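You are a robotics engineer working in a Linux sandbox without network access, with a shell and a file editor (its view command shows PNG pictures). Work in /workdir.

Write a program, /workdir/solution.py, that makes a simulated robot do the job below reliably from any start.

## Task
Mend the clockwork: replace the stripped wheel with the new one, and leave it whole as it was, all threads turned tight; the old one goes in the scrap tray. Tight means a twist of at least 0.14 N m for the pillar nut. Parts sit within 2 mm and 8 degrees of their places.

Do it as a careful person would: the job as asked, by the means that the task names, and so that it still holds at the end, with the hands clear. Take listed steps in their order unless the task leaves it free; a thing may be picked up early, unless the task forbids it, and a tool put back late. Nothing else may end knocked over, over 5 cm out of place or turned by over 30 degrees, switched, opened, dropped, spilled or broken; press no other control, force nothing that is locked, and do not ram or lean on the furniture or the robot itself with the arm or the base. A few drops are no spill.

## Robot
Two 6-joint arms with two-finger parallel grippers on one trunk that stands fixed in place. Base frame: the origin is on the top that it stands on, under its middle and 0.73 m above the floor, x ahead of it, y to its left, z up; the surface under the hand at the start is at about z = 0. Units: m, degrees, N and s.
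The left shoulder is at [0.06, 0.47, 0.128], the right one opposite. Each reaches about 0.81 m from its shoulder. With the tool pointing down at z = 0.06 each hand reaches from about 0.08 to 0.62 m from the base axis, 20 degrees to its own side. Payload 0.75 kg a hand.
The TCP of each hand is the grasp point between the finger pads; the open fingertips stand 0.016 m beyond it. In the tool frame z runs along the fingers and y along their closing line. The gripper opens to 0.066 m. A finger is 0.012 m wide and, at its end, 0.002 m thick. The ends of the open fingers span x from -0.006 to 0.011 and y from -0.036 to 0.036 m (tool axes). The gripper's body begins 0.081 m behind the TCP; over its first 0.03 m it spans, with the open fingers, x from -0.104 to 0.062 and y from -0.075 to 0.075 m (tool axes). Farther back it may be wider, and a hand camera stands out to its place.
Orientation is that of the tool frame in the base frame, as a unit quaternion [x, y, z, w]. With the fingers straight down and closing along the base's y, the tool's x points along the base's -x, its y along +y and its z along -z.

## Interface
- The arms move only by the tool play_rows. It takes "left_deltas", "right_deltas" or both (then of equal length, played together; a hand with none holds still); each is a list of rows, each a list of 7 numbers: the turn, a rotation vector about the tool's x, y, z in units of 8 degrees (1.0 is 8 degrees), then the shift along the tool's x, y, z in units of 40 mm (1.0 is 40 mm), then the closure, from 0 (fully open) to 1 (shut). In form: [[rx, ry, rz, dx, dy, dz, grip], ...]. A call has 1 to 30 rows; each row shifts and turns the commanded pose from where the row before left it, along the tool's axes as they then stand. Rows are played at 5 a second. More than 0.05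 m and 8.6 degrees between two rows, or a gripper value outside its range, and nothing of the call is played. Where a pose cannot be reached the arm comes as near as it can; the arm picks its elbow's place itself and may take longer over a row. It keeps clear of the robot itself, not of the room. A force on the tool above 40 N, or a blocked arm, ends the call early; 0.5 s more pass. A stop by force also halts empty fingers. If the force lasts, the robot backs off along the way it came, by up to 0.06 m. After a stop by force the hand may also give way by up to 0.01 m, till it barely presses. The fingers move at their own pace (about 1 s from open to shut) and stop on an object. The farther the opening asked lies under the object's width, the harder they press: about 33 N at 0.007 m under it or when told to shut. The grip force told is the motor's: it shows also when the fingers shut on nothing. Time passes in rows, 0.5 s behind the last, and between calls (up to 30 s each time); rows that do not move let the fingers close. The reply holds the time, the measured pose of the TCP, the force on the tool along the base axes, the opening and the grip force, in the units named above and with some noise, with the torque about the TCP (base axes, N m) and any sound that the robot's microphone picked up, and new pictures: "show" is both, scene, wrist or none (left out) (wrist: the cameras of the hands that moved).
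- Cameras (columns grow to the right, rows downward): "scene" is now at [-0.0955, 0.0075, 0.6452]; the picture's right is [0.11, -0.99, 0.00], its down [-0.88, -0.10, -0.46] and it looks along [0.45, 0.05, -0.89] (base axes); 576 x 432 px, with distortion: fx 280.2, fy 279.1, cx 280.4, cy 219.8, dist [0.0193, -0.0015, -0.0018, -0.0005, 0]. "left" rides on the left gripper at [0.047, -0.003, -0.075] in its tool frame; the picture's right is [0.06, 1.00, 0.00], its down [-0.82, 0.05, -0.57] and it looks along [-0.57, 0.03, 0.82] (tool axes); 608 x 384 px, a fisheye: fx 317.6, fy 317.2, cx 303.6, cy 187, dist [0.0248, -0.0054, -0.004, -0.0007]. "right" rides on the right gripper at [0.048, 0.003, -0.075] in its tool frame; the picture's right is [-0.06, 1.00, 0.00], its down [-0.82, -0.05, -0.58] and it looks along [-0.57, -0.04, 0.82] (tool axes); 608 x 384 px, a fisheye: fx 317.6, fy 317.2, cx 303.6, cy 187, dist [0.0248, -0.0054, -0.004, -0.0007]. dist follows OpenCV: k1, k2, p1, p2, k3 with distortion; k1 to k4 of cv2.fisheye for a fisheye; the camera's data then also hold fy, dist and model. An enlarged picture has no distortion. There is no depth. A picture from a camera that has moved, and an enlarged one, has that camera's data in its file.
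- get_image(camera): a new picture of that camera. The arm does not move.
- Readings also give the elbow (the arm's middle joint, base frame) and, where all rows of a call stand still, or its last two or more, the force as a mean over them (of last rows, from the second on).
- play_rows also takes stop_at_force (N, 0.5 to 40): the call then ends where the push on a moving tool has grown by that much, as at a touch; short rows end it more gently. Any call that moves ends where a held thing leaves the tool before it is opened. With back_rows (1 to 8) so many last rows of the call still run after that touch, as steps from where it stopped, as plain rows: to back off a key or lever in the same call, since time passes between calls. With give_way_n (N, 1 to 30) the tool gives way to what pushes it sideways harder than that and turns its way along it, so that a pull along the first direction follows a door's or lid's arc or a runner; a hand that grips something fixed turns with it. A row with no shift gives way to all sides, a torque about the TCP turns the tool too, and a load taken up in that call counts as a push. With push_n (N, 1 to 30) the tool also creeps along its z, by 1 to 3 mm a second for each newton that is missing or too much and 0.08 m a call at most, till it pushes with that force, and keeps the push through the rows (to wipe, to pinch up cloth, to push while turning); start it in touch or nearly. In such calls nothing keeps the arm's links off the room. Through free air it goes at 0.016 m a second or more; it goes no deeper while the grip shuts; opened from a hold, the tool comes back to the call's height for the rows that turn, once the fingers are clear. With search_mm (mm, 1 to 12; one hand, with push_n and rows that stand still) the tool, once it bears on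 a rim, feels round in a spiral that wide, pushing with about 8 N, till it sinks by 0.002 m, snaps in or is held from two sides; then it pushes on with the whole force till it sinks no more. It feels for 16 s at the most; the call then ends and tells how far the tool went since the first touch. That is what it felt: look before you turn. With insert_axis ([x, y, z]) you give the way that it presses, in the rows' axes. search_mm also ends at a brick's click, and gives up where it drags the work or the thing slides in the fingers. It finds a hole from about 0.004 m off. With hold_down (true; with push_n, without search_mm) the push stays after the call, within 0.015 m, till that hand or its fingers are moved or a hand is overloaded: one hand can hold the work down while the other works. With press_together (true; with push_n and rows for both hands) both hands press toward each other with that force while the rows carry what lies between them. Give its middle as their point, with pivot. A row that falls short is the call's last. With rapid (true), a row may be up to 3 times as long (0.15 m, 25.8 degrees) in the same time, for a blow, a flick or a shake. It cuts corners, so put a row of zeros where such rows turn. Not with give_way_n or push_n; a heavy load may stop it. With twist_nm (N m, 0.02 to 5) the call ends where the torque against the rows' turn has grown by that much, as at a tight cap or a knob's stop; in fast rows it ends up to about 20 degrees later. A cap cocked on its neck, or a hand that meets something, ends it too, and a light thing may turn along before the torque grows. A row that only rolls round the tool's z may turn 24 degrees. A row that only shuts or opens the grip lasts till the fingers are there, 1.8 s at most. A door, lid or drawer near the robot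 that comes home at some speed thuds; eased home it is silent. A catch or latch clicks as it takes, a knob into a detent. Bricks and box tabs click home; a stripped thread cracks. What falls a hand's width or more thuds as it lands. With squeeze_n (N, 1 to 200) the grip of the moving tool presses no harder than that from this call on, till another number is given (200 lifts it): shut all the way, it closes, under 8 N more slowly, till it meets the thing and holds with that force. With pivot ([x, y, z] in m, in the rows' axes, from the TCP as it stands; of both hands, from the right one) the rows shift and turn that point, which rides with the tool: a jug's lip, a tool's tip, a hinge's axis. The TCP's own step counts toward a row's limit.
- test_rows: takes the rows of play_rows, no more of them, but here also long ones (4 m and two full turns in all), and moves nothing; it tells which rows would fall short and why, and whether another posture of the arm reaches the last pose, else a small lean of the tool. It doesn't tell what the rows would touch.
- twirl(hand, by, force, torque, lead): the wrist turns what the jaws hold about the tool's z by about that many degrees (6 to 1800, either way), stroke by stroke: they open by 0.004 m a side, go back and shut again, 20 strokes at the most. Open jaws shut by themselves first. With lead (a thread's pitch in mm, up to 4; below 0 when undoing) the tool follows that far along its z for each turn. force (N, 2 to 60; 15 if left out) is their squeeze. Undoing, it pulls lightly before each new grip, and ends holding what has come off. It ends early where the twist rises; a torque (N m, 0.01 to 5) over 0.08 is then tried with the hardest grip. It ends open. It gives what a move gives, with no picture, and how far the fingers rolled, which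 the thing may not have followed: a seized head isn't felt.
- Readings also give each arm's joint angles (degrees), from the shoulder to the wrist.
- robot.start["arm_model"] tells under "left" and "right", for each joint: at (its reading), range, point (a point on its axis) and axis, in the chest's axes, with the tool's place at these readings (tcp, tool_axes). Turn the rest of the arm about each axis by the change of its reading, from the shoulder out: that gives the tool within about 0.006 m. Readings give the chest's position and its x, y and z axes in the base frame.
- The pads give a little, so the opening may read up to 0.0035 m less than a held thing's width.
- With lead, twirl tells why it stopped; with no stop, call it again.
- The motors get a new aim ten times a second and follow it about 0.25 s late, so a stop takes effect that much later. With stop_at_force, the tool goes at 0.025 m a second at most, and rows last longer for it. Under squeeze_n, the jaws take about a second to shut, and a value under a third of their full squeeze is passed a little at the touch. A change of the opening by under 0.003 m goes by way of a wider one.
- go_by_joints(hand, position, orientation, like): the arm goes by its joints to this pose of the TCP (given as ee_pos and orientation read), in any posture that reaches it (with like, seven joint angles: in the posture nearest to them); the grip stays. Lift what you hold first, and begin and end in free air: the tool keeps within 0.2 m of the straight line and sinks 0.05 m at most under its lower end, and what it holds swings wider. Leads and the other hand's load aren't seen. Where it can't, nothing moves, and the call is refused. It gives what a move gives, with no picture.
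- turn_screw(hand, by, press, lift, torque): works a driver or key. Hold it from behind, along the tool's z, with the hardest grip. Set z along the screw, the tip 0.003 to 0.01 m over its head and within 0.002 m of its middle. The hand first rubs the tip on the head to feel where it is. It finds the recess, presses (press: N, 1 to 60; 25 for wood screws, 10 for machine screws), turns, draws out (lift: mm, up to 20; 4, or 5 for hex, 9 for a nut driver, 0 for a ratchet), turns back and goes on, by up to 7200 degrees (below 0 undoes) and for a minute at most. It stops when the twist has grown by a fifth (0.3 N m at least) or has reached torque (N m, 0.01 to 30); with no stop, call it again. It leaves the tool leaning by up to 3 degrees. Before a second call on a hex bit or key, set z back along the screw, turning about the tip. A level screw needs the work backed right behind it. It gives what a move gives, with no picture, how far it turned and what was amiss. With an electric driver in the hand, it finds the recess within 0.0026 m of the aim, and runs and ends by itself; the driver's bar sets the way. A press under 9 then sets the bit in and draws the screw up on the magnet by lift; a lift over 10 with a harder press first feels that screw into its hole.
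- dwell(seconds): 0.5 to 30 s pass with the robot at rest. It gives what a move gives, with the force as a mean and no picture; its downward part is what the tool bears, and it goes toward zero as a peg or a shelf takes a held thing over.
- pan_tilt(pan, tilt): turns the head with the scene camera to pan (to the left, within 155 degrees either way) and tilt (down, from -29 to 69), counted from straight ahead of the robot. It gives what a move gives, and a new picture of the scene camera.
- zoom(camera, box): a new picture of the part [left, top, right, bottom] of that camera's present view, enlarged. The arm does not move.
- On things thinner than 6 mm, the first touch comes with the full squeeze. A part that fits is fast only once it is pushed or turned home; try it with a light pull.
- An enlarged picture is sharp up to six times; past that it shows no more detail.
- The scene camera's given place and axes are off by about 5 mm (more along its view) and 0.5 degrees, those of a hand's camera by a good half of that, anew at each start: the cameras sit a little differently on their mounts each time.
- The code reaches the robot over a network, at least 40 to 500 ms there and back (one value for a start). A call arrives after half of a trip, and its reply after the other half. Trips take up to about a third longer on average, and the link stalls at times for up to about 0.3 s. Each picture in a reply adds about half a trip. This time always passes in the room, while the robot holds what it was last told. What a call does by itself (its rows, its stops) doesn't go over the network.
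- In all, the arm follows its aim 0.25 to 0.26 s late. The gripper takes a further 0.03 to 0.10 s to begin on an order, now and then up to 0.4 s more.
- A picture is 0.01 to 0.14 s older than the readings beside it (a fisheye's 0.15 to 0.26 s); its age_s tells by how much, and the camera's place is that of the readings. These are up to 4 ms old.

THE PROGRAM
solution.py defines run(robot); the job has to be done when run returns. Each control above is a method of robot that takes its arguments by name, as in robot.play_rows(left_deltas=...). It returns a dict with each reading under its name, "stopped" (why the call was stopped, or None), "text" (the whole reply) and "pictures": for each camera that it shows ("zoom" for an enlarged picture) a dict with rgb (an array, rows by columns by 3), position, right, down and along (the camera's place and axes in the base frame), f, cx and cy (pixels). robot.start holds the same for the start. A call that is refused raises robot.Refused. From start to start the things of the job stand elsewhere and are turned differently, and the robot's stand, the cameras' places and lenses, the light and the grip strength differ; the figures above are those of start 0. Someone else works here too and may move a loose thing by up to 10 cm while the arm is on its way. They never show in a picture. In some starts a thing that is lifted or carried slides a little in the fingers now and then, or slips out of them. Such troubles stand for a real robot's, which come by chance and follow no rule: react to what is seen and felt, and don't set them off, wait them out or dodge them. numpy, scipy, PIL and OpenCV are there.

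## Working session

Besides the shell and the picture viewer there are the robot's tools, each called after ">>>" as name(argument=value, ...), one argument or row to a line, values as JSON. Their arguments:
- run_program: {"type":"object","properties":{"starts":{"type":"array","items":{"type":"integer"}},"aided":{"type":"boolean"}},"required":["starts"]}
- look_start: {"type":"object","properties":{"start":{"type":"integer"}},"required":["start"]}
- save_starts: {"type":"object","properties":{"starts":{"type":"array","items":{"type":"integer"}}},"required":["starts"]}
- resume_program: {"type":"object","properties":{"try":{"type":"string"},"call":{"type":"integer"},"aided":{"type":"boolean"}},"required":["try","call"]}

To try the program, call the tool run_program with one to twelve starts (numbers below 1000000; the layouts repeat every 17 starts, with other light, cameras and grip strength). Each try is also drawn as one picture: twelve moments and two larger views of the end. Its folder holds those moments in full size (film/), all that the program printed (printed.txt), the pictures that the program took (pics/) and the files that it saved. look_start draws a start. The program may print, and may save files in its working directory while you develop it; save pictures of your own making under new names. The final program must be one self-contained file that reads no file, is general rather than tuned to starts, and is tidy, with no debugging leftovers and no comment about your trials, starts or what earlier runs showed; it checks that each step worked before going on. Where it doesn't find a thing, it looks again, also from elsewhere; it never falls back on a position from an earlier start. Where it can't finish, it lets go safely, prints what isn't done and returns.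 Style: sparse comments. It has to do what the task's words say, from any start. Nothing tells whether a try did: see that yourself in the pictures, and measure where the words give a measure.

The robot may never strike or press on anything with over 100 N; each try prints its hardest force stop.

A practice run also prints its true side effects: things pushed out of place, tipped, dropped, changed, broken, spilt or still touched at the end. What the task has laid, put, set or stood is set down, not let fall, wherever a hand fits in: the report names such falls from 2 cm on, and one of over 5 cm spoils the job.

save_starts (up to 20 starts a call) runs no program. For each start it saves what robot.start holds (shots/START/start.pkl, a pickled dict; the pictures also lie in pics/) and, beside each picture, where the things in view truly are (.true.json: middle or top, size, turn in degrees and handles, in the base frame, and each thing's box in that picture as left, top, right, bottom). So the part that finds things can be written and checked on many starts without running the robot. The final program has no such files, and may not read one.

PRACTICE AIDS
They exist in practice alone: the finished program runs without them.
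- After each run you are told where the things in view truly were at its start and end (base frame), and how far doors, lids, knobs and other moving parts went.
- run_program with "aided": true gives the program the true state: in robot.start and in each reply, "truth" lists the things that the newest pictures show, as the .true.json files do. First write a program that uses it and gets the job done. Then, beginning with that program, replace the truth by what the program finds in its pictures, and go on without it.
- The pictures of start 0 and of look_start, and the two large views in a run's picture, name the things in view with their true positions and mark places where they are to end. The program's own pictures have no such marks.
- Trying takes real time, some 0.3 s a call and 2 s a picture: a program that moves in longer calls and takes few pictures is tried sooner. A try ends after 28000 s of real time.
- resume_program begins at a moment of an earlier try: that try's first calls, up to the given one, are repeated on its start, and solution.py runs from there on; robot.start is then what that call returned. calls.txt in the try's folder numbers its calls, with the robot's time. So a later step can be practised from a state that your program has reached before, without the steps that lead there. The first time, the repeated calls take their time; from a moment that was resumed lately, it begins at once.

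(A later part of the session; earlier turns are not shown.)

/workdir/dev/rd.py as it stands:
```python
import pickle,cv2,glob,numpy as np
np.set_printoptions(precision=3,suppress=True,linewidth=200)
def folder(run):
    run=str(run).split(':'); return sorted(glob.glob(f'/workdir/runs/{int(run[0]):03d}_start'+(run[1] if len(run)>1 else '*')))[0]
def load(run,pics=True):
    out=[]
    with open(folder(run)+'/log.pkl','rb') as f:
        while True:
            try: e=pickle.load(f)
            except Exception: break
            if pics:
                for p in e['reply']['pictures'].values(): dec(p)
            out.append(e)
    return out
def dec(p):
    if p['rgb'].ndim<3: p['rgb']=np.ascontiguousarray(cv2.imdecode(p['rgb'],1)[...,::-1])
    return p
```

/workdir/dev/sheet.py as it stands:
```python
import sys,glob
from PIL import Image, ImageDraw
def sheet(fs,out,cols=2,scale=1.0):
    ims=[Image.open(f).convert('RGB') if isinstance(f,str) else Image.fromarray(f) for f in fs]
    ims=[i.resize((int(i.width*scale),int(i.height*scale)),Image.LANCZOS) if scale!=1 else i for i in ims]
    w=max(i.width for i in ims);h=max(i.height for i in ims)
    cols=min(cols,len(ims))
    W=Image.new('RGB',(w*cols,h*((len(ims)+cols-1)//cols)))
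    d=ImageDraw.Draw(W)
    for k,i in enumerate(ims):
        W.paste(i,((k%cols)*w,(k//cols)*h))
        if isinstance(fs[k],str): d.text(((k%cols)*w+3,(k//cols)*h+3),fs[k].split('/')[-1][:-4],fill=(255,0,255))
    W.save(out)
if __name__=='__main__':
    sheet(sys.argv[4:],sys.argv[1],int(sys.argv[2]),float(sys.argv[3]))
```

>>> run_program(
  starts=[18,19,20,23,24,26,27,28,29,31,32,33],
  aided=true,
)

```text
start 18: the program ran to its end; ended at 14 s after 12 calls; force stops 0; side effects: none; picture: runs/015_start18/film.png
truly, at the start (base frame, m): new wheel middle [0.042, -0.095, 0.021], turned 63.0 degrees; fourth wheel middle [0.18, -0.106, 0.04], turned -90.0 degrees; escape wheel middle [0.172, -0.124, 0.04], turned -90.0 degrees; blue anchor middle [0.173, -0.139, 0.04], turned -90.0 degrees; train bridge middle [0.163, -0.124, 0.057], turned -90.0 degrees; pillar nut middle [0.145, -0.087, 0.063], turned -90.0 degrees; pillar nut middle [0.179, -0.161, 0.063], turned -90.0 degrees; stripped wheel middle [0.171, -0.085, 0.04], turned -90.0 degrees; scrap tray top [0.041, 0.212, 0.004], turned -81.0 degrees; arbor block middle [0.189, -0.35, 0.009], turned -56.0 degrees; leaflet middle [0.336, 0.204, 0.133], turned -90.0 degrees; brass frame middle [0.171, -0.085, 0.043], turned -90.0 degrees
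truly, at the end (base frame, m): new wheel middle [0.042, -0.095, 0.021], turned 63.0 degrees; fourth wheel middle [0.18, -0.106, 0.04], turned -90.0 degrees; escape wheel middle [0.172, -0.124, 0.04], turned -90.0 degrees; blue anchor middle [0.173, -0.139, 0.04], turned -90.0 degrees; train bridge middle [0.163, -0.124, 0.057], turned -90.0 degrees; pillar nut middle [0.145, -0.087, 0.063], turned -90.0 degrees; pillar nut middle [0.179, -0.161, 0.063], turned -90.0 degrees; stripped wheel middle [0.171, -0.085, 0.04], turned -90.0 degrees; scrap tray top [0.041, 0.212, 0.004], turned -81.0 degrees; leaflet middle [0.336, 0.204, 0.133], turned -90.0 degrees; scrap tray middle [0.041, 0.212, 0.011], turned -81.0 degrees; arbor block middle [0.189, -0.35, 0.009], turned -56.0 degrees; bridge rest middle [0.185, 0.079, 0.007], turned -114.0 degrees; brass frame middle [0.171, -0.085, 0.043], turned -90.0 degrees

start 19: the program crashed; ended at 3 s after 5 calls; force stops 0; side effects: none; picture: runs/015_start19/film.png
truly, at the start (base frame, m): new wheel middle [0.075, -0.086, 0.021], turned -53.0 degrees; fourth wheel middle [0.18, -0.056, 0.04], turned -90.0 degrees; escape wheel middle [0.172, -0.074, 0.04], turned -90.0 degrees; blue anchor middle [0.173, -0.089, 0.04], turned -90.0 degrees; train bridge middle [0.163, -0.074, 0.057], turned -90.0 degrees; pillar nut middle [0.145, -0.037, 0.063], turned -90.0 degrees; pillar nut middle [0.179, -0.111, 0.063], turned -90.0 degrees; stripped wheel middle [0.171, -0.035, 0.04], turned -90.0 degrees; scrap tray top [0.036, 0.138, 0.004], turned -92.0 degrees; brass frame middle [0.171, -0.035, 0.043], turned -90.0 degrees; leaflet middle [0.308, 0.308, 0.133], turned -91.0 degrees; arbor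 block middle [0.116, -0.305, 0.009], turned -124.0 degrees; bridge rest middle [0.152, 0.232, 0.007], turned -120.0 degrees; scrap tray middle [0.036, 0.138, 0.011], turned -92.0 degrees
truly, at the end (base frame, m): new wheel middle [0.075, -0.086, 0.021], turned -53.0 degrees; fourth wheel middle [0.18, -0.056, 0.04], turned -90.0 degrees; escape wheel middle [0.172, -0.074, 0.04], turned -90.0 degrees; blue anchor middle [0.173, -0.089, 0.04], turned -90.0 degrees; train bridge middle [0.163, -0.074, 0.057], turned -90.0 degrees; pillar nut middle [0.145, -0.037, 0.063], turned -90.0 degrees; pillar nut middle [0.179, -0.111, 0.063], turned -90.0 degrees; stripped wheel middle [0.171, -0.035, 0.04], turned -90.0 degrees; scrap tray top [0.036, 0.138, 0.004], turned -92.0 degrees; brass frame middle [0.171, -0.035, 0.043], turned -90.0 degrees; leaflet middle [0.308, 0.308, 0.133], turned -91.0 degrees; arbor block middle [0.116, -0.305, 0.009], turned -124.0 degrees; bridge rest middle [0.152, 0.232, 0.007], turned -120.0 degrees; scrap tray middle [0.036, 0.138, 0.011], turned -92.0 degrees
Traceback (most recent call last):
  File "solution.py", line 739, in run
    l.renew_aim(hand_down(*l.read[:2,3],330,l.yaw_of(l.read)))
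    ~~~~~~~~~~~^^^^^^^^^^^^^^^^^^^^^^^^^^^^^^^^^^^^^^^^^^^^^^^
  File "solution.py", line 669, in renew_aim
    self.note(self.robot.go_by_joints(hand=self.side, position=(aim[:3, 3] / 1000).tolist(),
              ~~~~~~~~~~~~~~~~~~~~~~~^^^^^^^^^^^^^^^^^^^^^^^^^^^^^^^^^^^^^^^^^^^^^^^^^^^^^^^
  File "solution.py", line 690, in call
    try: r=fn(**k)
           ~~^^^^^
Refused: it found no way there; nothing moved

start 20: the program ran to its end; ended at 13 s after 12 calls; force stops 0; side effects: none; picture: runs/015_start20/film.png
truly, at the start (base frame, m): new wheel middle [0.285, -0.125, 0.021], turned 58.0 degrees; fourth wheel middle [0.18, -0.006, 0.04], turned -90.0 degrees; escape wheel middle [0.172, -0.024, 0.04], turned -90.0 degrees; blue anchor middle [0.173, -0.039, 0.04], turned -90.0 degrees; train bridge middle [0.163, -0.024, 0.057], turned -90.0 degrees; pillar nut middle [0.145, 0.013, 0.063], turned -90.0 degrees; pillar nut middle [0.179, -0.061, 0.063], turned -90.0 degrees; stripped wheel middle [0.171, 0.015, 0.04], turned -90.0 degrees; scrap tray top [0.036, 0.227, 0.004], turned -126.0 degrees; brass frame middle [0.171, 0.015, 0.043], turned -90.0 degrees; bridge rest middle [0.178, 0.19, 0.007], turned -57.0 degrees; arbor block middle [0.147, -0.212, 0.009], turned -106.0 degrees; leaflet middle [0.338, 0.396, 0.133], turned -91.0 degrees; scrap tray middle [0.036, 0.227, 0.011], turned -126.0 degrees
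truly, at the end (base frame, m): new wheel middle [0.285, -0.125, 0.021], turned 58.0 degrees; fourth wheel middle [0.18, -0.006, 0.04], turned -90.0 degrees; escape wheel middle [0.172, -0.024, 0.04], turned -90.0 degrees; blue anchor middle [0.173, -0.039, 0.04], turned -90.0 degrees; train bridge middle [0.163, -0.024, 0.057], turned -90.0 degrees; pillar nut middle [0.145, 0.013, 0.063], turned -90.0 degrees; pillar nut middle [0.179, -0.061, 0.063], turned -90.0 degrees; stripped wheel middle [0.171, 0.015, 0.04], turned -90.0 degrees; scrap tray top [0.036, 0.227, 0.004], turned -126.0 degrees; scrap tray middle [0.036, 0.227, 0.011], turned -126.0 degrees; bridge rest middle [0.178, 0.19, 0.007], turned -57.0 degrees; leaflet middle [0.338, 0.396, 0.133], turned -91.0 degrees; arbor block middle [0.147, -0.212, 0.009], turned -106.0 degrees; brass frame middle [0.171, 0.015, 0.043], turned -90.0 degrees

start 23: the program crashed; ended at 6 s after 4 calls; force stops 1, the hardest at 42 N; side effects: none; picture: runs/015_start23/film.png
truly, at the start (base frame, m): new wheel middle [0.33, -0.028, 0.021], turned -138.0 degrees; fourth wheel middle [0.13, -0.006, 0.04], turned -90.0 degrees; escape wheel middle [0.122, -0.024, 0.04], turned -90.0 degrees; blue anchor middle [0.123, -0.039, 0.04], turned -90.0 degrees; train bridge middle [0.113, -0.024, 0.057], turned -90.0 degrees; pillar nut middle [0.095, 0.013, 0.063], turned -90.0 degrees; pillar nut middle [0.129, -0.061, 0.063], turned -90.0 degrees; stripped wheel middle [0.121, 0.015, 0.04], turned -90.0 degrees; scrap tray top [0.008, 0.265, 0.004], turned -71.0 degrees; leaflet middle [0.275, 0.342, 0.133], turned -93.0 degrees; brass frame middle [0.121, 0.015, 0.043], turned -90.0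 degrees; bridge rest middle [0.029, 0.133, 0.007], turned -106.0 degrees; scrap tray middle [0.008, 0.265, 0.011], turned -71.0 degrees; arbor block middle [0.19, -0.268, 0.009], turned -84.0 degrees
truly, at the end (base frame, m): new wheel middle [0.33, -0.028, 0.021], turned -138.0 degrees; fourth wheel middle [0.13, -0.006, 0.04], turned -90.0 degrees; escape wheel middle [0.122, -0.024, 0.04], turned -90.0 degrees; blue anchor middle [0.123, -0.039, 0.04], turned -90.0 degrees; train bridge middle [0.113, -0.024, 0.057], turned -90.0 degrees; pillar nut middle [0.095, 0.013, 0.063], turned -90.0 degrees; pillar nut middle [0.129, -0.061, 0.063], turned -90.0 degrees; stripped wheel middle [0.121, 0.015, 0.04], turned -90.0 degrees; scrap tray top [0.008, 0.265, 0.004], turned -71.0 degrees; leaflet middle [0.275, 0.342, 0.133], turned -93.0 degrees; brass frame middle [0.121, 0.015, 0.043], turned -90.0 degrees; bridge rest middle [0.029, 0.133, 0.007], turned -106.0 degrees; arbor block middle [0.19, -0.268, 0.009], turned -84.0 degrees; scrap tray middle [0.008, 0.265, 0.011], turned -71.0 degrees
Traceback (most recent call last):
  File "solution.py", line 738, in run
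    a.glide(hand_down(300,-340,290,0))
    ~~~~~~~^^^^^^^^^^^^^^^^^^^^^^^^^^^
  File "solution.py", line 642, in glide
    self.play(aims + [last], rapid=True)
    ~~~~~~~~~^^^^^^^^^^^^^^^^^^^^^^^^^^^
  File "solution.py", line 571, in play
    raise Trouble(f"the {self.side} arm was stopped: {reply['stopped'] or 'out of reach'}")
<run_path>.Trouble: the right arm was stopped: stopped in row 15 (right hand): the force on the tool passed its limit at 42 N (the readings are from after the stop); the commanded pose is now the measured one

start 24: the program crashed; ended at 1 s after 3 calls; force stops 0; side effects: none; picture: runs/015_start24/film.png
truly, at the start (base frame, m): new wheel middle [0.167, -0.152, 0.021], turned -49.0 degrees; fourth wheel middle [0.18, 0.044, 0.04], turned -90.0 degrees; escape wheel middle [0.172, 0.026, 0.04], turned -90.0 degrees; blue anchor middle [0.173, 0.011, 0.04], turned -90.0 degrees; train bridge middle [0.163, 0.026, 0.057], turned -90.0 degrees; pillar nut middle [0.145, 0.063, 0.063], turned -90.0 degrees; pillar nut middle [0.179, -0.011, 0.063], turned -90.0 degrees; stripped wheel middle [0.171, 0.065, 0.04], turned -90.0 degrees; scrap tray top [0.076, 0.292, 0.004], turned -98.0 degrees; leaflet middle [0.335, 0.347, 0.133], turned -88.0 degrees; brass frame middle [0.171, 0.065, 0.043], turned -90.0 degrees; scrap tray middle [0.076, 0.292, 0.011], turned -98.0 degrees; bridge rest middle [0.055, 0.163, 0.007], turned -121.0 degrees; arbor block middle [0.031, -0.171, 0.009], turned -85.0 degrees
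truly, at the end (base frame, m): new wheel middle [0.167, -0.152, 0.021], turned -49.0 degrees; fourth wheel middle [0.18, 0.044, 0.04], turned -90.0 degrees; escape wheel middle [0.172, 0.026, 0.04], turned -90.0 degrees; blue anchor middle [0.173, 0.011, 0.04], turned -90.0 degrees; train bridge middle [0.163, 0.026, 0.057], turned -90.0 degrees; pillar nut middle [0.145, 0.063, 0.063], turned -90.0 degrees; pillar nut middle [0.179, -0.011, 0.063], turned -90.0 degrees; stripped wheel middle [0.171, 0.065, 0.04], turned -90.0 degrees; scrap tray top [0.076, 0.292, 0.004], turned -98.0 degrees; leaflet middle [0.335, 0.347, 0.133], turned -88.0 degrees; brass frame middle [0.171, 0.065, 0.043], turned -90.0 degrees; scrap tray middle [0.076, 0.292, 0.011], turned -98.0 degrees; bridge rest middle [0.055, 0.163, 0.007], turned -121.0 degrees; arbor block middle [0.031, -0.171, 0.009], turned -85.0 degrees
Traceback (most recent call last):
  File "solution.py", line 737, in run
    a.renew_aim(hand_down(*a.read[:2,3],320,a.yaw_of(a.read)))
    ~~~~~~~~~~~^^^^^^^^^^^^^^^^^^^^^^^^^^^^^^^^^^^^^^^^^^^^^^^
  File "solution.py", line 669, in renew_aim
    self.note(self.robot.go_by_joints(hand=self.side, position=(aim[:3, 3] / 1000).tolist(),
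              ~~~~~~~~~~~~~~~~~~~~~~~^^^^^^^^^^^^^^^^^^^^^^^^^^^^^^^^^^^^^^^^^^^^^^^^^^^^^^^
  File "solution.py", line 690, in call
    try: r=fn(**k)
           ~~^^^^^
Refused: it found no way there; nothing moved

start 26: the program ran to its end; ended at 13 s after 12 calls; force stops 0; side effects: none; picture: runs/015_start26/film.png
truly, at the start (base frame, m): new wheel middle [0.009, -0.192, 0.021], turned -163.0 degrees; fourth wheel middle [0.18, -0.056, 0.04], turned -90.0 degrees; escape wheel middle [0.172, -0.074, 0.04], turned -90.0 degrees; blue anchor middle [0.173, -0.089, 0.04], turned -90.0 degrees; train bridge middle [0.163, -0.074, 0.057], turned -90.0 degrees; pillar nut middle [0.145, -0.037, 0.063], turned -90.0 degrees; pillar nut middle [0.179, -0.111, 0.063], turned -90.0 degrees; stripped wheel middle [0.171, -0.035, 0.04], turned -90.0 degrees; scrap tray top [0.13, 0.324, 0.004], turned -100.0 degrees; arbor block middle [0.258, -0.307, 0.009], turned -102.0 degrees; brass frame middle [0.171, -0.035, 0.043], turned -90.0 degrees; leaflet middle [0.336, 0.347, 0.133], turned -87.0 degrees; bridge rest middle [0.071, 0.118, 0.007], turned -61.0 degrees; scrap tray middle [0.13, 0.324, 0.011], turned -100.0 degrees
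truly, at the end (base frame, m): new wheel middle [0.009, -0.192, 0.021], turned -163.0 degrees; fourth wheel middle [0.18, -0.056, 0.04], turned -90.0 degrees; escape wheel middle [0.172, -0.074, 0.04], turned -90.0 degrees; blue anchor middle [0.173, -0.089, 0.04], turned -90.0 degrees; train bridge middle [0.163, -0.074, 0.057], turned -90.0 degrees; pillar nut middle [0.145, -0.037, 0.063], turned -90.0 degrees; pillar nut middle [0.179, -0.111, 0.063], turned -90.0 degrees; stripped wheel middle [0.171, -0.035, 0.04], turned -90.0 degrees; scrap tray top [0.13, 0.324, 0.004], turned -100.0 degrees; leaflet middle [0.336, 0.347, 0.133], turned -87.0 degrees; scrap tray middle [0.13, 0.324, 0.011], turned -100.0 degrees; arbor block middle [0.258, -0.307, 0.009], turned -102.0 degrees; bridge rest middle [0.071, 0.118, 0.007], turned -61.0 degrees; brass frame middle [0.171, -0.035, 0.043], turned -90.0 degrees

start 27: the program ran to its end; ended at 13 s after 12 calls; force stops 0; side effects: none; picture: runs/015_start27/film.png
truly, at the start (base frame, m): new wheel middle [0.275, -0.15, 0.021], turned -88.0 degrees; fourth wheel middle [0.13, -0.006, 0.04], turned -90.0 degrees; escape wheel middle [0.122, -0.024, 0.04], turned -90.0 degrees; blue anchor middle [0.123, -0.039, 0.04], turned -90.0 degrees; train bridge middle [0.113, -0.024, 0.057], turned -90.0 degrees; pillar nut middle [0.095, 0.013, 0.063], turned -90.0 degrees; pillar nut middle [0.129, -0.061, 0.063], turned -90.0 degrees; stripped wheel middle [0.121, 0.015, 0.04], turned -90.0 degrees; scrap tray top [0.011, 0.215, 0.004], turned -65.0 degrees; leaflet middle [0.294, 0.234, 0.133], turned -88.0 degrees; brass frame middle [0.121, 0.015, 0.043], turned -90.0 degrees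; bridge rest middle [0.126, 0.199, 0.007], turned -109.0 degrees; arbor block middle [-0.034, -0.247, 0.009], turned -88.0 degrees; scrap tray middle [0.011, 0.215, 0.011], turned -65.0 degrees
truly, at the end (base frame, m): new wheel middle [0.275, -0.15, 0.021], turned -88.0 degrees; fourth wheel middle [0.13, -0.006, 0.04], turned -90.0 degrees; escape wheel middle [0.122, -0.024, 0.04], turned -90.0 degrees; blue anchor middle [0.123, -0.039, 0.04], turned -90.0 degrees; train bridge middle [0.113, -0.024, 0.057], turned -90.0 degrees; pillar nut middle [0.095, 0.013, 0.063], turned -90.0 degrees; pillar nut middle [0.129, -0.061, 0.063], turned -90.0 degrees; stripped wheel middle [0.121, 0.015, 0.04], turned -90.0 degrees; scrap tray top [0.011, 0.215, 0.004], turned -65.0 degrees; leaflet middle [0.294, 0.234, 0.133], turned -88.0 degrees; bridge rest middle [0.126, 0.199, 0.007], turned -109.0 degrees; scrap tray middle [0.011, 0.215, 0.011], turned -65.0 degrees; brass frame middle [0.121, 0.015, 0.043], turned -90.0 degrees; arbor block middle [-0.034, -0.247, 0.009], turned -88.0 degrees

start 28: the program ran to its end; ended at 15 s after 12 calls; force stops 0; side effects: none; picture: runs/015_start28/film.png
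truly, at the start (base frame, m): new wheel middle [0.077, -0.252, 0.017], turned 92.0 degrees; fourth wheel middle [0.18, 0.044, 0.04], turned -90.0 degrees; escape wheel middle [0.172, 0.026, 0.04], turned -90.0 degrees; blue anchor middle [0.173, 0.011, 0.04], turned -90.0 degrees; train bridge middle [0.163, 0.026, 0.057], turned -90.0 degrees; pillar nut middle [0.145, 0.063, 0.063], turned -90.0 degrees; pillar nut middle [0.179, -0.011, 0.063], turned -90.0 degrees; stripped wheel middle [0.171, 0.065, 0.04], turned -90.0 degrees; scrap tray top [0.035, 0.285, 0.004], turned -119.0 degrees; leaflet middle [0.321, 0.396, 0.133], turned -90.0 degrees; brass frame middle [0.171, 0.065, 0.043], turned -90.0 degrees; bridge rest middle [0.166, 0.288, 0.007], turned -66.0 degrees; arbor block middle [0.11, -0.183, 0.009], turned -53.0 degrees; scrap tray middle [0.035, 0.285, 0.011], turned -119.0 degrees
truly, at the end (base frame, m): new wheel middle [0.077, -0.252, 0.017], turned 92.0 degrees; fourth wheel middle [0.18, 0.044, 0.04], turned -90.0 degrees; escape wheel middle [0.172, 0.026, 0.04], turned -90.0 degrees; blue anchor middle [0.173, 0.011, 0.04], turned -90.0 degrees; train bridge middle [0.163, 0.026, 0.057], turned -90.0 degrees; pillar nut middle [0.145, 0.063, 0.063], turned -90.0 degrees; pillar nut middle [0.179, -0.011, 0.063], turned -90.0 degrees; stripped wheel middle [0.171, 0.065, 0.04], turned -90.0 degrees; scrap tray top [0.035, 0.285, 0.004], turned -119.0 degrees; bridge rest middle [0.166, 0.288, 0.007], turned -66.0 degrees; leaflet middle [0.321, 0.396, 0.133], turned -90.0 degrees; scrap tray middle [0.035, 0.285, 0.011], turned -119.0 degrees; brass frame middle [0.171, 0.065, 0.043], turned -90.0 degrees; arbor block middle [0.11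, -0.183, 0.009], turned -53.0 degrees

start 29: the program ran to its end; ended at 15 s after 12 calls; force stops 0; side effects: none; picture: runs/015_start29/film.png
truly, at the start (base frame, m): new wheel middle [0.084, -0.022, 0.021], turned -6.0 degrees; fourth wheel middle [0.18, 0.044, 0.04], turned -90.0 degrees; escape wheel middle [0.172, 0.026, 0.04], turned -90.0 degrees; blue anchor middle [0.173, 0.011, 0.04], turned -90.0 degrees; train bridge middle [0.163, 0.026, 0.057], turned -90.0 degrees; pillar nut middle [0.145, 0.063, 0.063], turned -90.0 degrees; pillar nut middle [0.179, -0.011, 0.063], turned -90.0 degrees; stripped wheel middle [0.171, 0.065, 0.04], turned -90.0 degrees; scrap tray top [0.062, 0.27, 0.004], turned -63.0 degrees; leaflet middle [0.327, 0.407, 0.133], turned -87.0 degrees; bridge rest middle [0.173, 0.25, 0.007], turned -95.0 degrees; brass frame middle [0.171, 0.065, 0.043], turned -90.0 degrees; scrap tray middle [0.062, 0.27, 0.011], turned -63.0 degrees
truly, at the end (base frame, m): new wheel middle [0.084, -0.022, 0.021], turned -6.0 degrees; fourth wheel middle [0.18, 0.044, 0.04], turned -90.0 degrees; escape wheel middle [0.172, 0.026, 0.04], turned -90.0 degrees; blue anchor middle [0.173, 0.011, 0.04], turned -90.0 degrees; train bridge middle [0.163, 0.026, 0.057], turned -90.0 degrees; pillar nut middle [0.145, 0.063, 0.063], turned -90.0 degrees; pillar nut middle [0.179, -0.011, 0.063], turned -90.0 degrees; stripped wheel middle [0.171, 0.065, 0.04], turned -90.0 degrees; scrap tray top [0.062, 0.27, 0.004], turned -63.0 degrees; scrap tray middle [0.062, 0.27, 0.011], turned -63.0 degrees; bridge rest middle [0.173, 0.25, 0.007], turned -95.0 degrees; leaflet middle [0.327, 0.407, 0.133], turned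 -87.0 degrees; brass frame middle [0.171, 0.065, 0.043], turned -90.0 degrees; arbor block middle [0.082, -0.205, 0.009], turned -61.0 degrees

start 31: the program crashed; ended at 4 s after 5 calls; force stops 0; side effects: none; picture: runs/015_start31/film.png
truly, at the start (base frame, m): new wheel middle [0.038, -0.196, 0.021], turned 18.0 degrees; fourth wheel middle [0.18, -0.106, 0.04], turned -90.0 degrees; escape wheel middle [0.172, -0.124, 0.04], turned -90.0 degrees; blue anchor middle [0.173, -0.139, 0.04], turned -90.0 degrees; train bridge middle [0.163, -0.124, 0.057], turned -90.0 degrees; pillar nut middle [0.145, -0.087, 0.063], turned -90.0 degrees; pillar nut middle [0.179, -0.161, 0.063], turned -90.0 degrees; stripped wheel middle [0.171, -0.085, 0.04], turned -90.0 degrees; scrap tray top [0.034, 0.123, 0.004], turned -115.0 degrees; brass frame middle [0.171, -0.085, 0.043], turned -90.0 degrees; leaflet middle [0.331, 0.202, 0.133], turned -88.0 degrees; bridge rest middle [0.18, 0.166, 0.007], turned -80.0 degrees; arbor block middle [0.176, -0.35, 0.009], turned -102.0 degrees; scrap tray middle [0.034, 0.123, 0.011], turned -115.0 degrees
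truly, at the end (base frame, m): new wheel middle [0.038, -0.196, 0.021], turned 18.0 degrees; fourth wheel middle [0.18, -0.106, 0.04], turned -90.0 degrees; escape wheel middle [0.172, -0.124, 0.04], turned -90.0 degrees; blue anchor middle [0.173, -0.139, 0.04], turned -90.0 degrees; train bridge middle [0.163, -0.124, 0.057], turned -90.0 degrees; pillar nut middle [0.145, -0.087, 0.063], turned -90.0 degrees; pillar nut middle [0.179, -0.161, 0.063], turned -90.0 degrees; stripped wheel middle [0.171, -0.085, 0.04], turned -90.0 degrees; scrap tray top [0.034, 0.123, 0.004], turned -115.0 degrees; brass frame middle [0.171, -0.085, 0.043], turned -90.0 degrees; leaflet middle [0.331, 0.202, 0.133], turned -88.0 degrees; arbor block middle [0.176, -0.35, 0.009], turned -102.0 degrees; bridge rest middle [0.18, 0.166, 0.007], turned -80.0 degrees; scrap tray middle [0.034, 0.123, 0.011], turned -115.0 degrees
Traceback (most recent call last):
  File "solution.py", line 739, in run
    l.renew_aim(hand_down(*l.read[:2,3],330,l.yaw_of(l.read)))
    ~~~~~~~~~~~^^^^^^^^^^^^^^^^^^^^^^^^^^^^^^^^^^^^^^^^^^^^^^^
  File "solution.py", line 669, in renew_aim
    self.note(self.robot.go_by_joints(hand=self.side, position=(aim[:3, 3] / 1000).tolist(),
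              ~~~~~~~~~~~~~~~~~~~~~~~^^^^^^^^^^^^^^^^^^^^^^^^^^^^^^^^^^^^^^^^^^^^^^^^^^^^^^^
  File "solution.py", line 690, in call
    try: r=fn(**k)
           ~~^^^^^
Refused: it found no way there; nothing moved

start 32: the program ran to its end; ended at 20 s after 13 calls; force stops 0; side effects: none; picture: runs/015_start32/film.png
truly, at the start (base frame, m): new wheel middle [0.142, -0.199, 0.021], turned 118.0 degrees; fourth wheel middle [0.13, -0.056, 0.04], turned -90.0 degrees; escape wheel middle [0.122, -0.074, 0.04], turned -90.0 degrees; blue anchor middle [0.123, -0.089, 0.04], turned -90.0 degrees; train bridge middle [0.113, -0.074, 0.057], turned -90.0 degrees; pillar nut middle [0.095, -0.037, 0.063], turned -90.0 degrees; pillar nut middle [0.129, -0.111, 0.063], turned -90.0 degrees; stripped wheel middle [0.121, -0.035, 0.04], turned -90.0 degrees; scrap tray top [0.005, 0.204, 0.004], turned -89.0 degrees; leaflet middle [0.283, 0.312, 0.133], turned -92.0 degrees; arbor block middle [0.012, -0.198, 0.009], turned -95.0 degrees; brass frame middle [0.121, -0.035, 0.043], turned -90.0 degrees
truly, at the end (base frame, m): new wheel middle [0.142, -0.199, 0.021], turned 118.0 degrees; fourth wheel middle [0.13, -0.056, 0.04], turned -90.0 degrees; escape wheel middle [0.122, -0.074, 0.04], turned -90.0 degrees; blue anchor middle [0.123, -0.089, 0.04], turned -90.0 degrees; train bridge middle [0.113, -0.074, 0.057], turned -90.0 degrees; pillar nut middle [0.095, -0.037, 0.063], turned -90.0 degrees; pillar nut middle [0.129, -0.111, 0.063], turned -90.0 degrees; stripped wheel middle [0.121, -0.035, 0.04], turned -90.0 degrees; scrap tray top [0.005, 0.204, 0.004], turned -89.0 degrees; leaflet middle [0.283, 0.312,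 0.133], turned -92.0 degrees; scrap tray middle [0.005, 0.204, 0.011], turned -89.0 degrees; bridge rest middle [0.133, 0.135, 0.007], turned -100.0 degrees; brass frame middle [0.121, -0.035, 0.043], turned -90.0 degrees; arbor block middle [0.012, -0.198, 0.009], turned -95.0 degrees

start 33: the program crashed; ended at 4 s after 5 calls; force stops 0; side effects: none; picture: runs/015_start33/film.png
truly, at the start (base frame, m): new wheel middle [0.035, -0.094, 0.021], turned -121.0 degrees; fourth wheel middle [0.18, -0.056, 0.04], turned -90.0 degrees; escape wheel middle [0.172, -0.074, 0.04], turned -90.0 degrees; blue anchor middle [0.173, -0.089, 0.04], turned -90.0 degrees; train bridge middle [0.163, -0.074, 0.057], turned -90.0 degrees; pillar nut middle [0.145, -0.037, 0.063], turned -90.0 degrees; pillar nut middle [0.179, -0.111, 0.063], turned -90.0 degrees; stripped wheel middle [0.171, -0.035, 0.04], turned -90.0 degrees; scrap tray top [0.074, 0.172, 0.004], turned -57.0 degrees; brass frame middle [0.171, -0.035, 0.043], turned -90.0 degrees; arbor block middle [0.244, -0.315, 0.009], turned -127.0 degrees; bridge rest middle [0.185, 0.212, 0.007], turned -107.0 degrees; leaflet middle [0.351, 0.305, 0.133], turned -90.0 degrees; scrap tray middle [0.074, 0.172, 0.011], turned -57.0 degrees
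truly, at the end (base frame, m): new wheel middle [0.035, -0.094, 0.021], turned -121.0 degrees; fourth wheel middle [0.18, -0.056, 0.04], turned -90.0 degrees; escape wheel middle [0.172, -0.074, 0.04], turned -90.0 degrees; blue anchor middle [0.173, -0.089, 0.04], turned -90.0 degrees; train bridge middle [0.163, -0.074, 0.057], turned -90.0 degrees; pillar nut middle [0.145, -0.037, 0.063], turned -90.0 degrees; pillar nut middle [0.179, -0.111, 0.063], turned -90.0 degrees; stripped wheel middle [0.171, -0.035, 0.04], turned -90.0 degrees; scrap tray top [0.074, 0.172, 0.004], turned -57.0 degrees; brass frame middle [0.171, -0.035, 0.043], turned -90.0 degrees; bridge rest middle [0.185, 0.212, 0.007], turned -107.0 degrees; arbor block middle [0.244, -0.315, 0.009], turned -127.0 degrees; leaflet middle [0.351, 0.305, 0.133], turned -90.0 degrees; scrap tray middle [0.074, 0.172, 0.011], turned -57.0 degrees
Traceback (most recent call last):
  File "solution.py", line 739, in run
    l.renew_aim(hand_down(*l.read[:2,3],330,l.yaw_of(l.read)))
    ~~~~~~~~~~~^^^^^^^^^^^^^^^^^^^^^^^^^^^^^^^^^^^^^^^^^^^^^^^
  File "solution.py", line 669, in renew_aim
    self.note(self.robot.go_by_joints(hand=self.side, position=(aim[:3, 3] / 1000).tolist(),
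              ~~~~~~~~~~~~~~~~~~~~~~~^^^^^^^^^^^^^^^^^^^^^^^^^^^^^^^^^^^^^^^^^^^^^^^^^^^^^^^
  File "solution.py", line 690, in call
    try: r=fn(**k)
           ~~^^^^^
Refused: it found no way there; nothing moved
```

```bash
cd /workdir; for d in runs/015*; do cat $d/trace.txt | tr '\n' ' ' | sed 's/  */ /g' | cut -c1-260; echo; done; cd dev; cat > t11.py <<'EOF'
from vis import *
ims=[]
for d in sorted(glob.glob('../runs/015*')):
    L=load('15:'+d.split('start')[1],False)
    ims+=[dec(e['reply']['pictures']['zoom'])['rgb'] for e in L if e['note'] and e['note'][0]=='all']
    print(round(L[0]['wall']%1e4),round(L[-1]['wall']%1e4),end='; ')
sheet(ims,'../pics/a.png',4,.8)
EOF
python3 t11.py
```

```text
[0] [ 302.1 -345.4 285.4] [299.4 469.8 280. ] 0.12 -0.46 [2] True [ 45.25 0.93 -71.09] True [ 43.93 0.18 -75.01] [4] glide [ 0.32 -0.78 -0.21 0.03 0.06 0.33] [ 1. -1. 1. 1. -1. 1.] [6] glide [ 0.02 -0.64 -0.2 -0. 0.02 0.07] [-1. -1. 1. -1. -1. -1.] [6] [ 28.1 

[0] [ 312.7 -277.7 272.7] [280.1 69.2 277.5] 0.12 -0.47 [2] True [ 50.13 2.56 -83.26] True [ 45.65 -1.74 -78.39] [4] glide [-0.16 -0.8 -0.27 -0.1 -0.05 -0.07] [-1. -1. 1. -1. -1. -1.] [5] REFUSED go_by_joints it found no way there; nothing moved 

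[0] [273.7 -87.6 225.2] [328. 131.9 225.6] 0.46 -0.35 [2] True [ 47.28 2.67 -76.6 ] True [ 48.65 -2.54 -77.35] [4] glide [-0.16 -1.07 -0.03 0.17 -0.03 0.21] [-1. -1. 1. -1. -1. -1.] [6] glide [-0.26 -0.44 0.04 0.03 -0.17 -0.36] [-1. -1. 1. -1. -1. -1.] [6] [ 2

[0] [ 226.6 -640.7 220.2] [241.8 158.4 226.8] -0.12 -0.23 [2] True [ 46.36 0.57 -71.1 ] True [ 42.41 -2.26 -64.44] [4] TEXT play_rows ['stops so far: 1, the hardest at 42 N', 'stopped in row 15 (right hand): the force on the tool passed its limit at 42 N (the 

[0] [284.9 -38.5 259.7] [298.2 294.2 267.3] 0.47 -0.23 [2] True [ 46.7 3.8 -76.69] True [ 47.8 -3.51 -78.52] [3] REFUSED go_by_joints it found no way there; nothing moved 

[0] [ 307.8 -173.9 247.1] [276.3 83.8 267.5] 0.23 -0.47 [2] True [ 44.41 1.52 -69.66] True [ 51.33 -3.39 -82.23] [4] glide [-0.46 -0.94 -0.07 0.04 -0.33 -0.22] [-1. -1. 1. -1. -1. -1.] [6] glide [-0.37 -0.75 -0.03 -0.01 -0.04 -0.48] [-1. -1. 1. -1. -1. -1.] [6

[0] [ 265.1 -117.4 226.2] [261.3 126.7 328.8] 0.00 -0.23 [2] True [ 50. 1.36 -76.6 ] True [ 47.2 -1.95 -74.14] [4] glide [-4.95 -0.05 0.09 -1.18 -0.39 1.47] [-1. -1. 1. -1. -1. -1.] [6] glide [-0.7 -0.41 -0.16 0.11 -0.07 -0.63] [-1. -1. 1. -1. -1. -1.] [6] [ 3

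[0] [279.4 -66.8 273.9] [293.2 198.2 226.6] 0.46 -0.24 [2] True [ 45.69 4.26 -69.28] True [ 48.95 -2.43 -74.58] [4] glide [-0.17 -1.04 0.02 -0.25 -0.15 0.13] [-1. -1. 1. -1. -1. -1.] [6] glide [-0.24 -0.48 -0.27 -0.14 0.15 -0.22] [-1. -1. 1. -1. -1. -1.] [6] [

[0] [ 300.2 -470.3 324.2] [313.8 277.5 335.6] -0.23 -0.12 [2] True [ 45.22 1.26 -76.92] True [ 47.93 -1.88 -76.76] [4] glide [-0.3 -0.24 -0.91 0.21 0.12 -0.61] [ 1. 1. -1. 1. -1. 1.] [6] glide [-0.35 -0.69 0.15 0.05 -0.18 -0.45] [-1. -1. 1. -1. -1. -1.] [6] [ 

[0] [ 247.5 -378.7 325.5] [289.8 -1.3 223.8] 0.00 -0.23 [2] True [ 47.06 1.85 -80.12] True [ 46.35 -2.43 -77.97] [4] glide [ 0.1 -0.12 -1.15 0.07 -0.06 0.12] [ 1. 1. -1. 1. -1. 1.] [5] REFUSED go_by_joints it found no way there; nothing moved 

[0] [ 282.7 -309.6 311.5] [227.4 641.5 306.6] 0.00 0.00 [2] True [ 45.4 0.8 -74.4] True [ 47.66 -5.37 -73.32] [4] glide [-3.2 0.92 0.78 -0.63 -0.26 0.67] [-1. -1. 1. 1. -1. -1.] [7] glide [-0.46 -0.6 0.15 -0.08 -0.48 -0.27] [-1. -1. 1. -1. -1. -1.] [7] [ 31.6 

[0] [ 301.2 -184.2 250.1] [279.9 68.2 224.9] 0.35 -0.47 [2] True [ 45.64 0.32 -76.75] True [ 48.02 -2.6 -76.97] [4] glide [-0.28 -1. -0.07 0.06 -0. -0.04] [-1. -1. 1. -1. -1. -1.] [5] REFUSED go_by_joints it found no way there; nothing moved 

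8948 8971; 8978 8985; 9002 9025; 8982 8990; 8949 8954; 9010 9031; 8977 9002; 8975 9002; 9007 9029; 8944 8953; 8949 8979; 9007 9014; 
```

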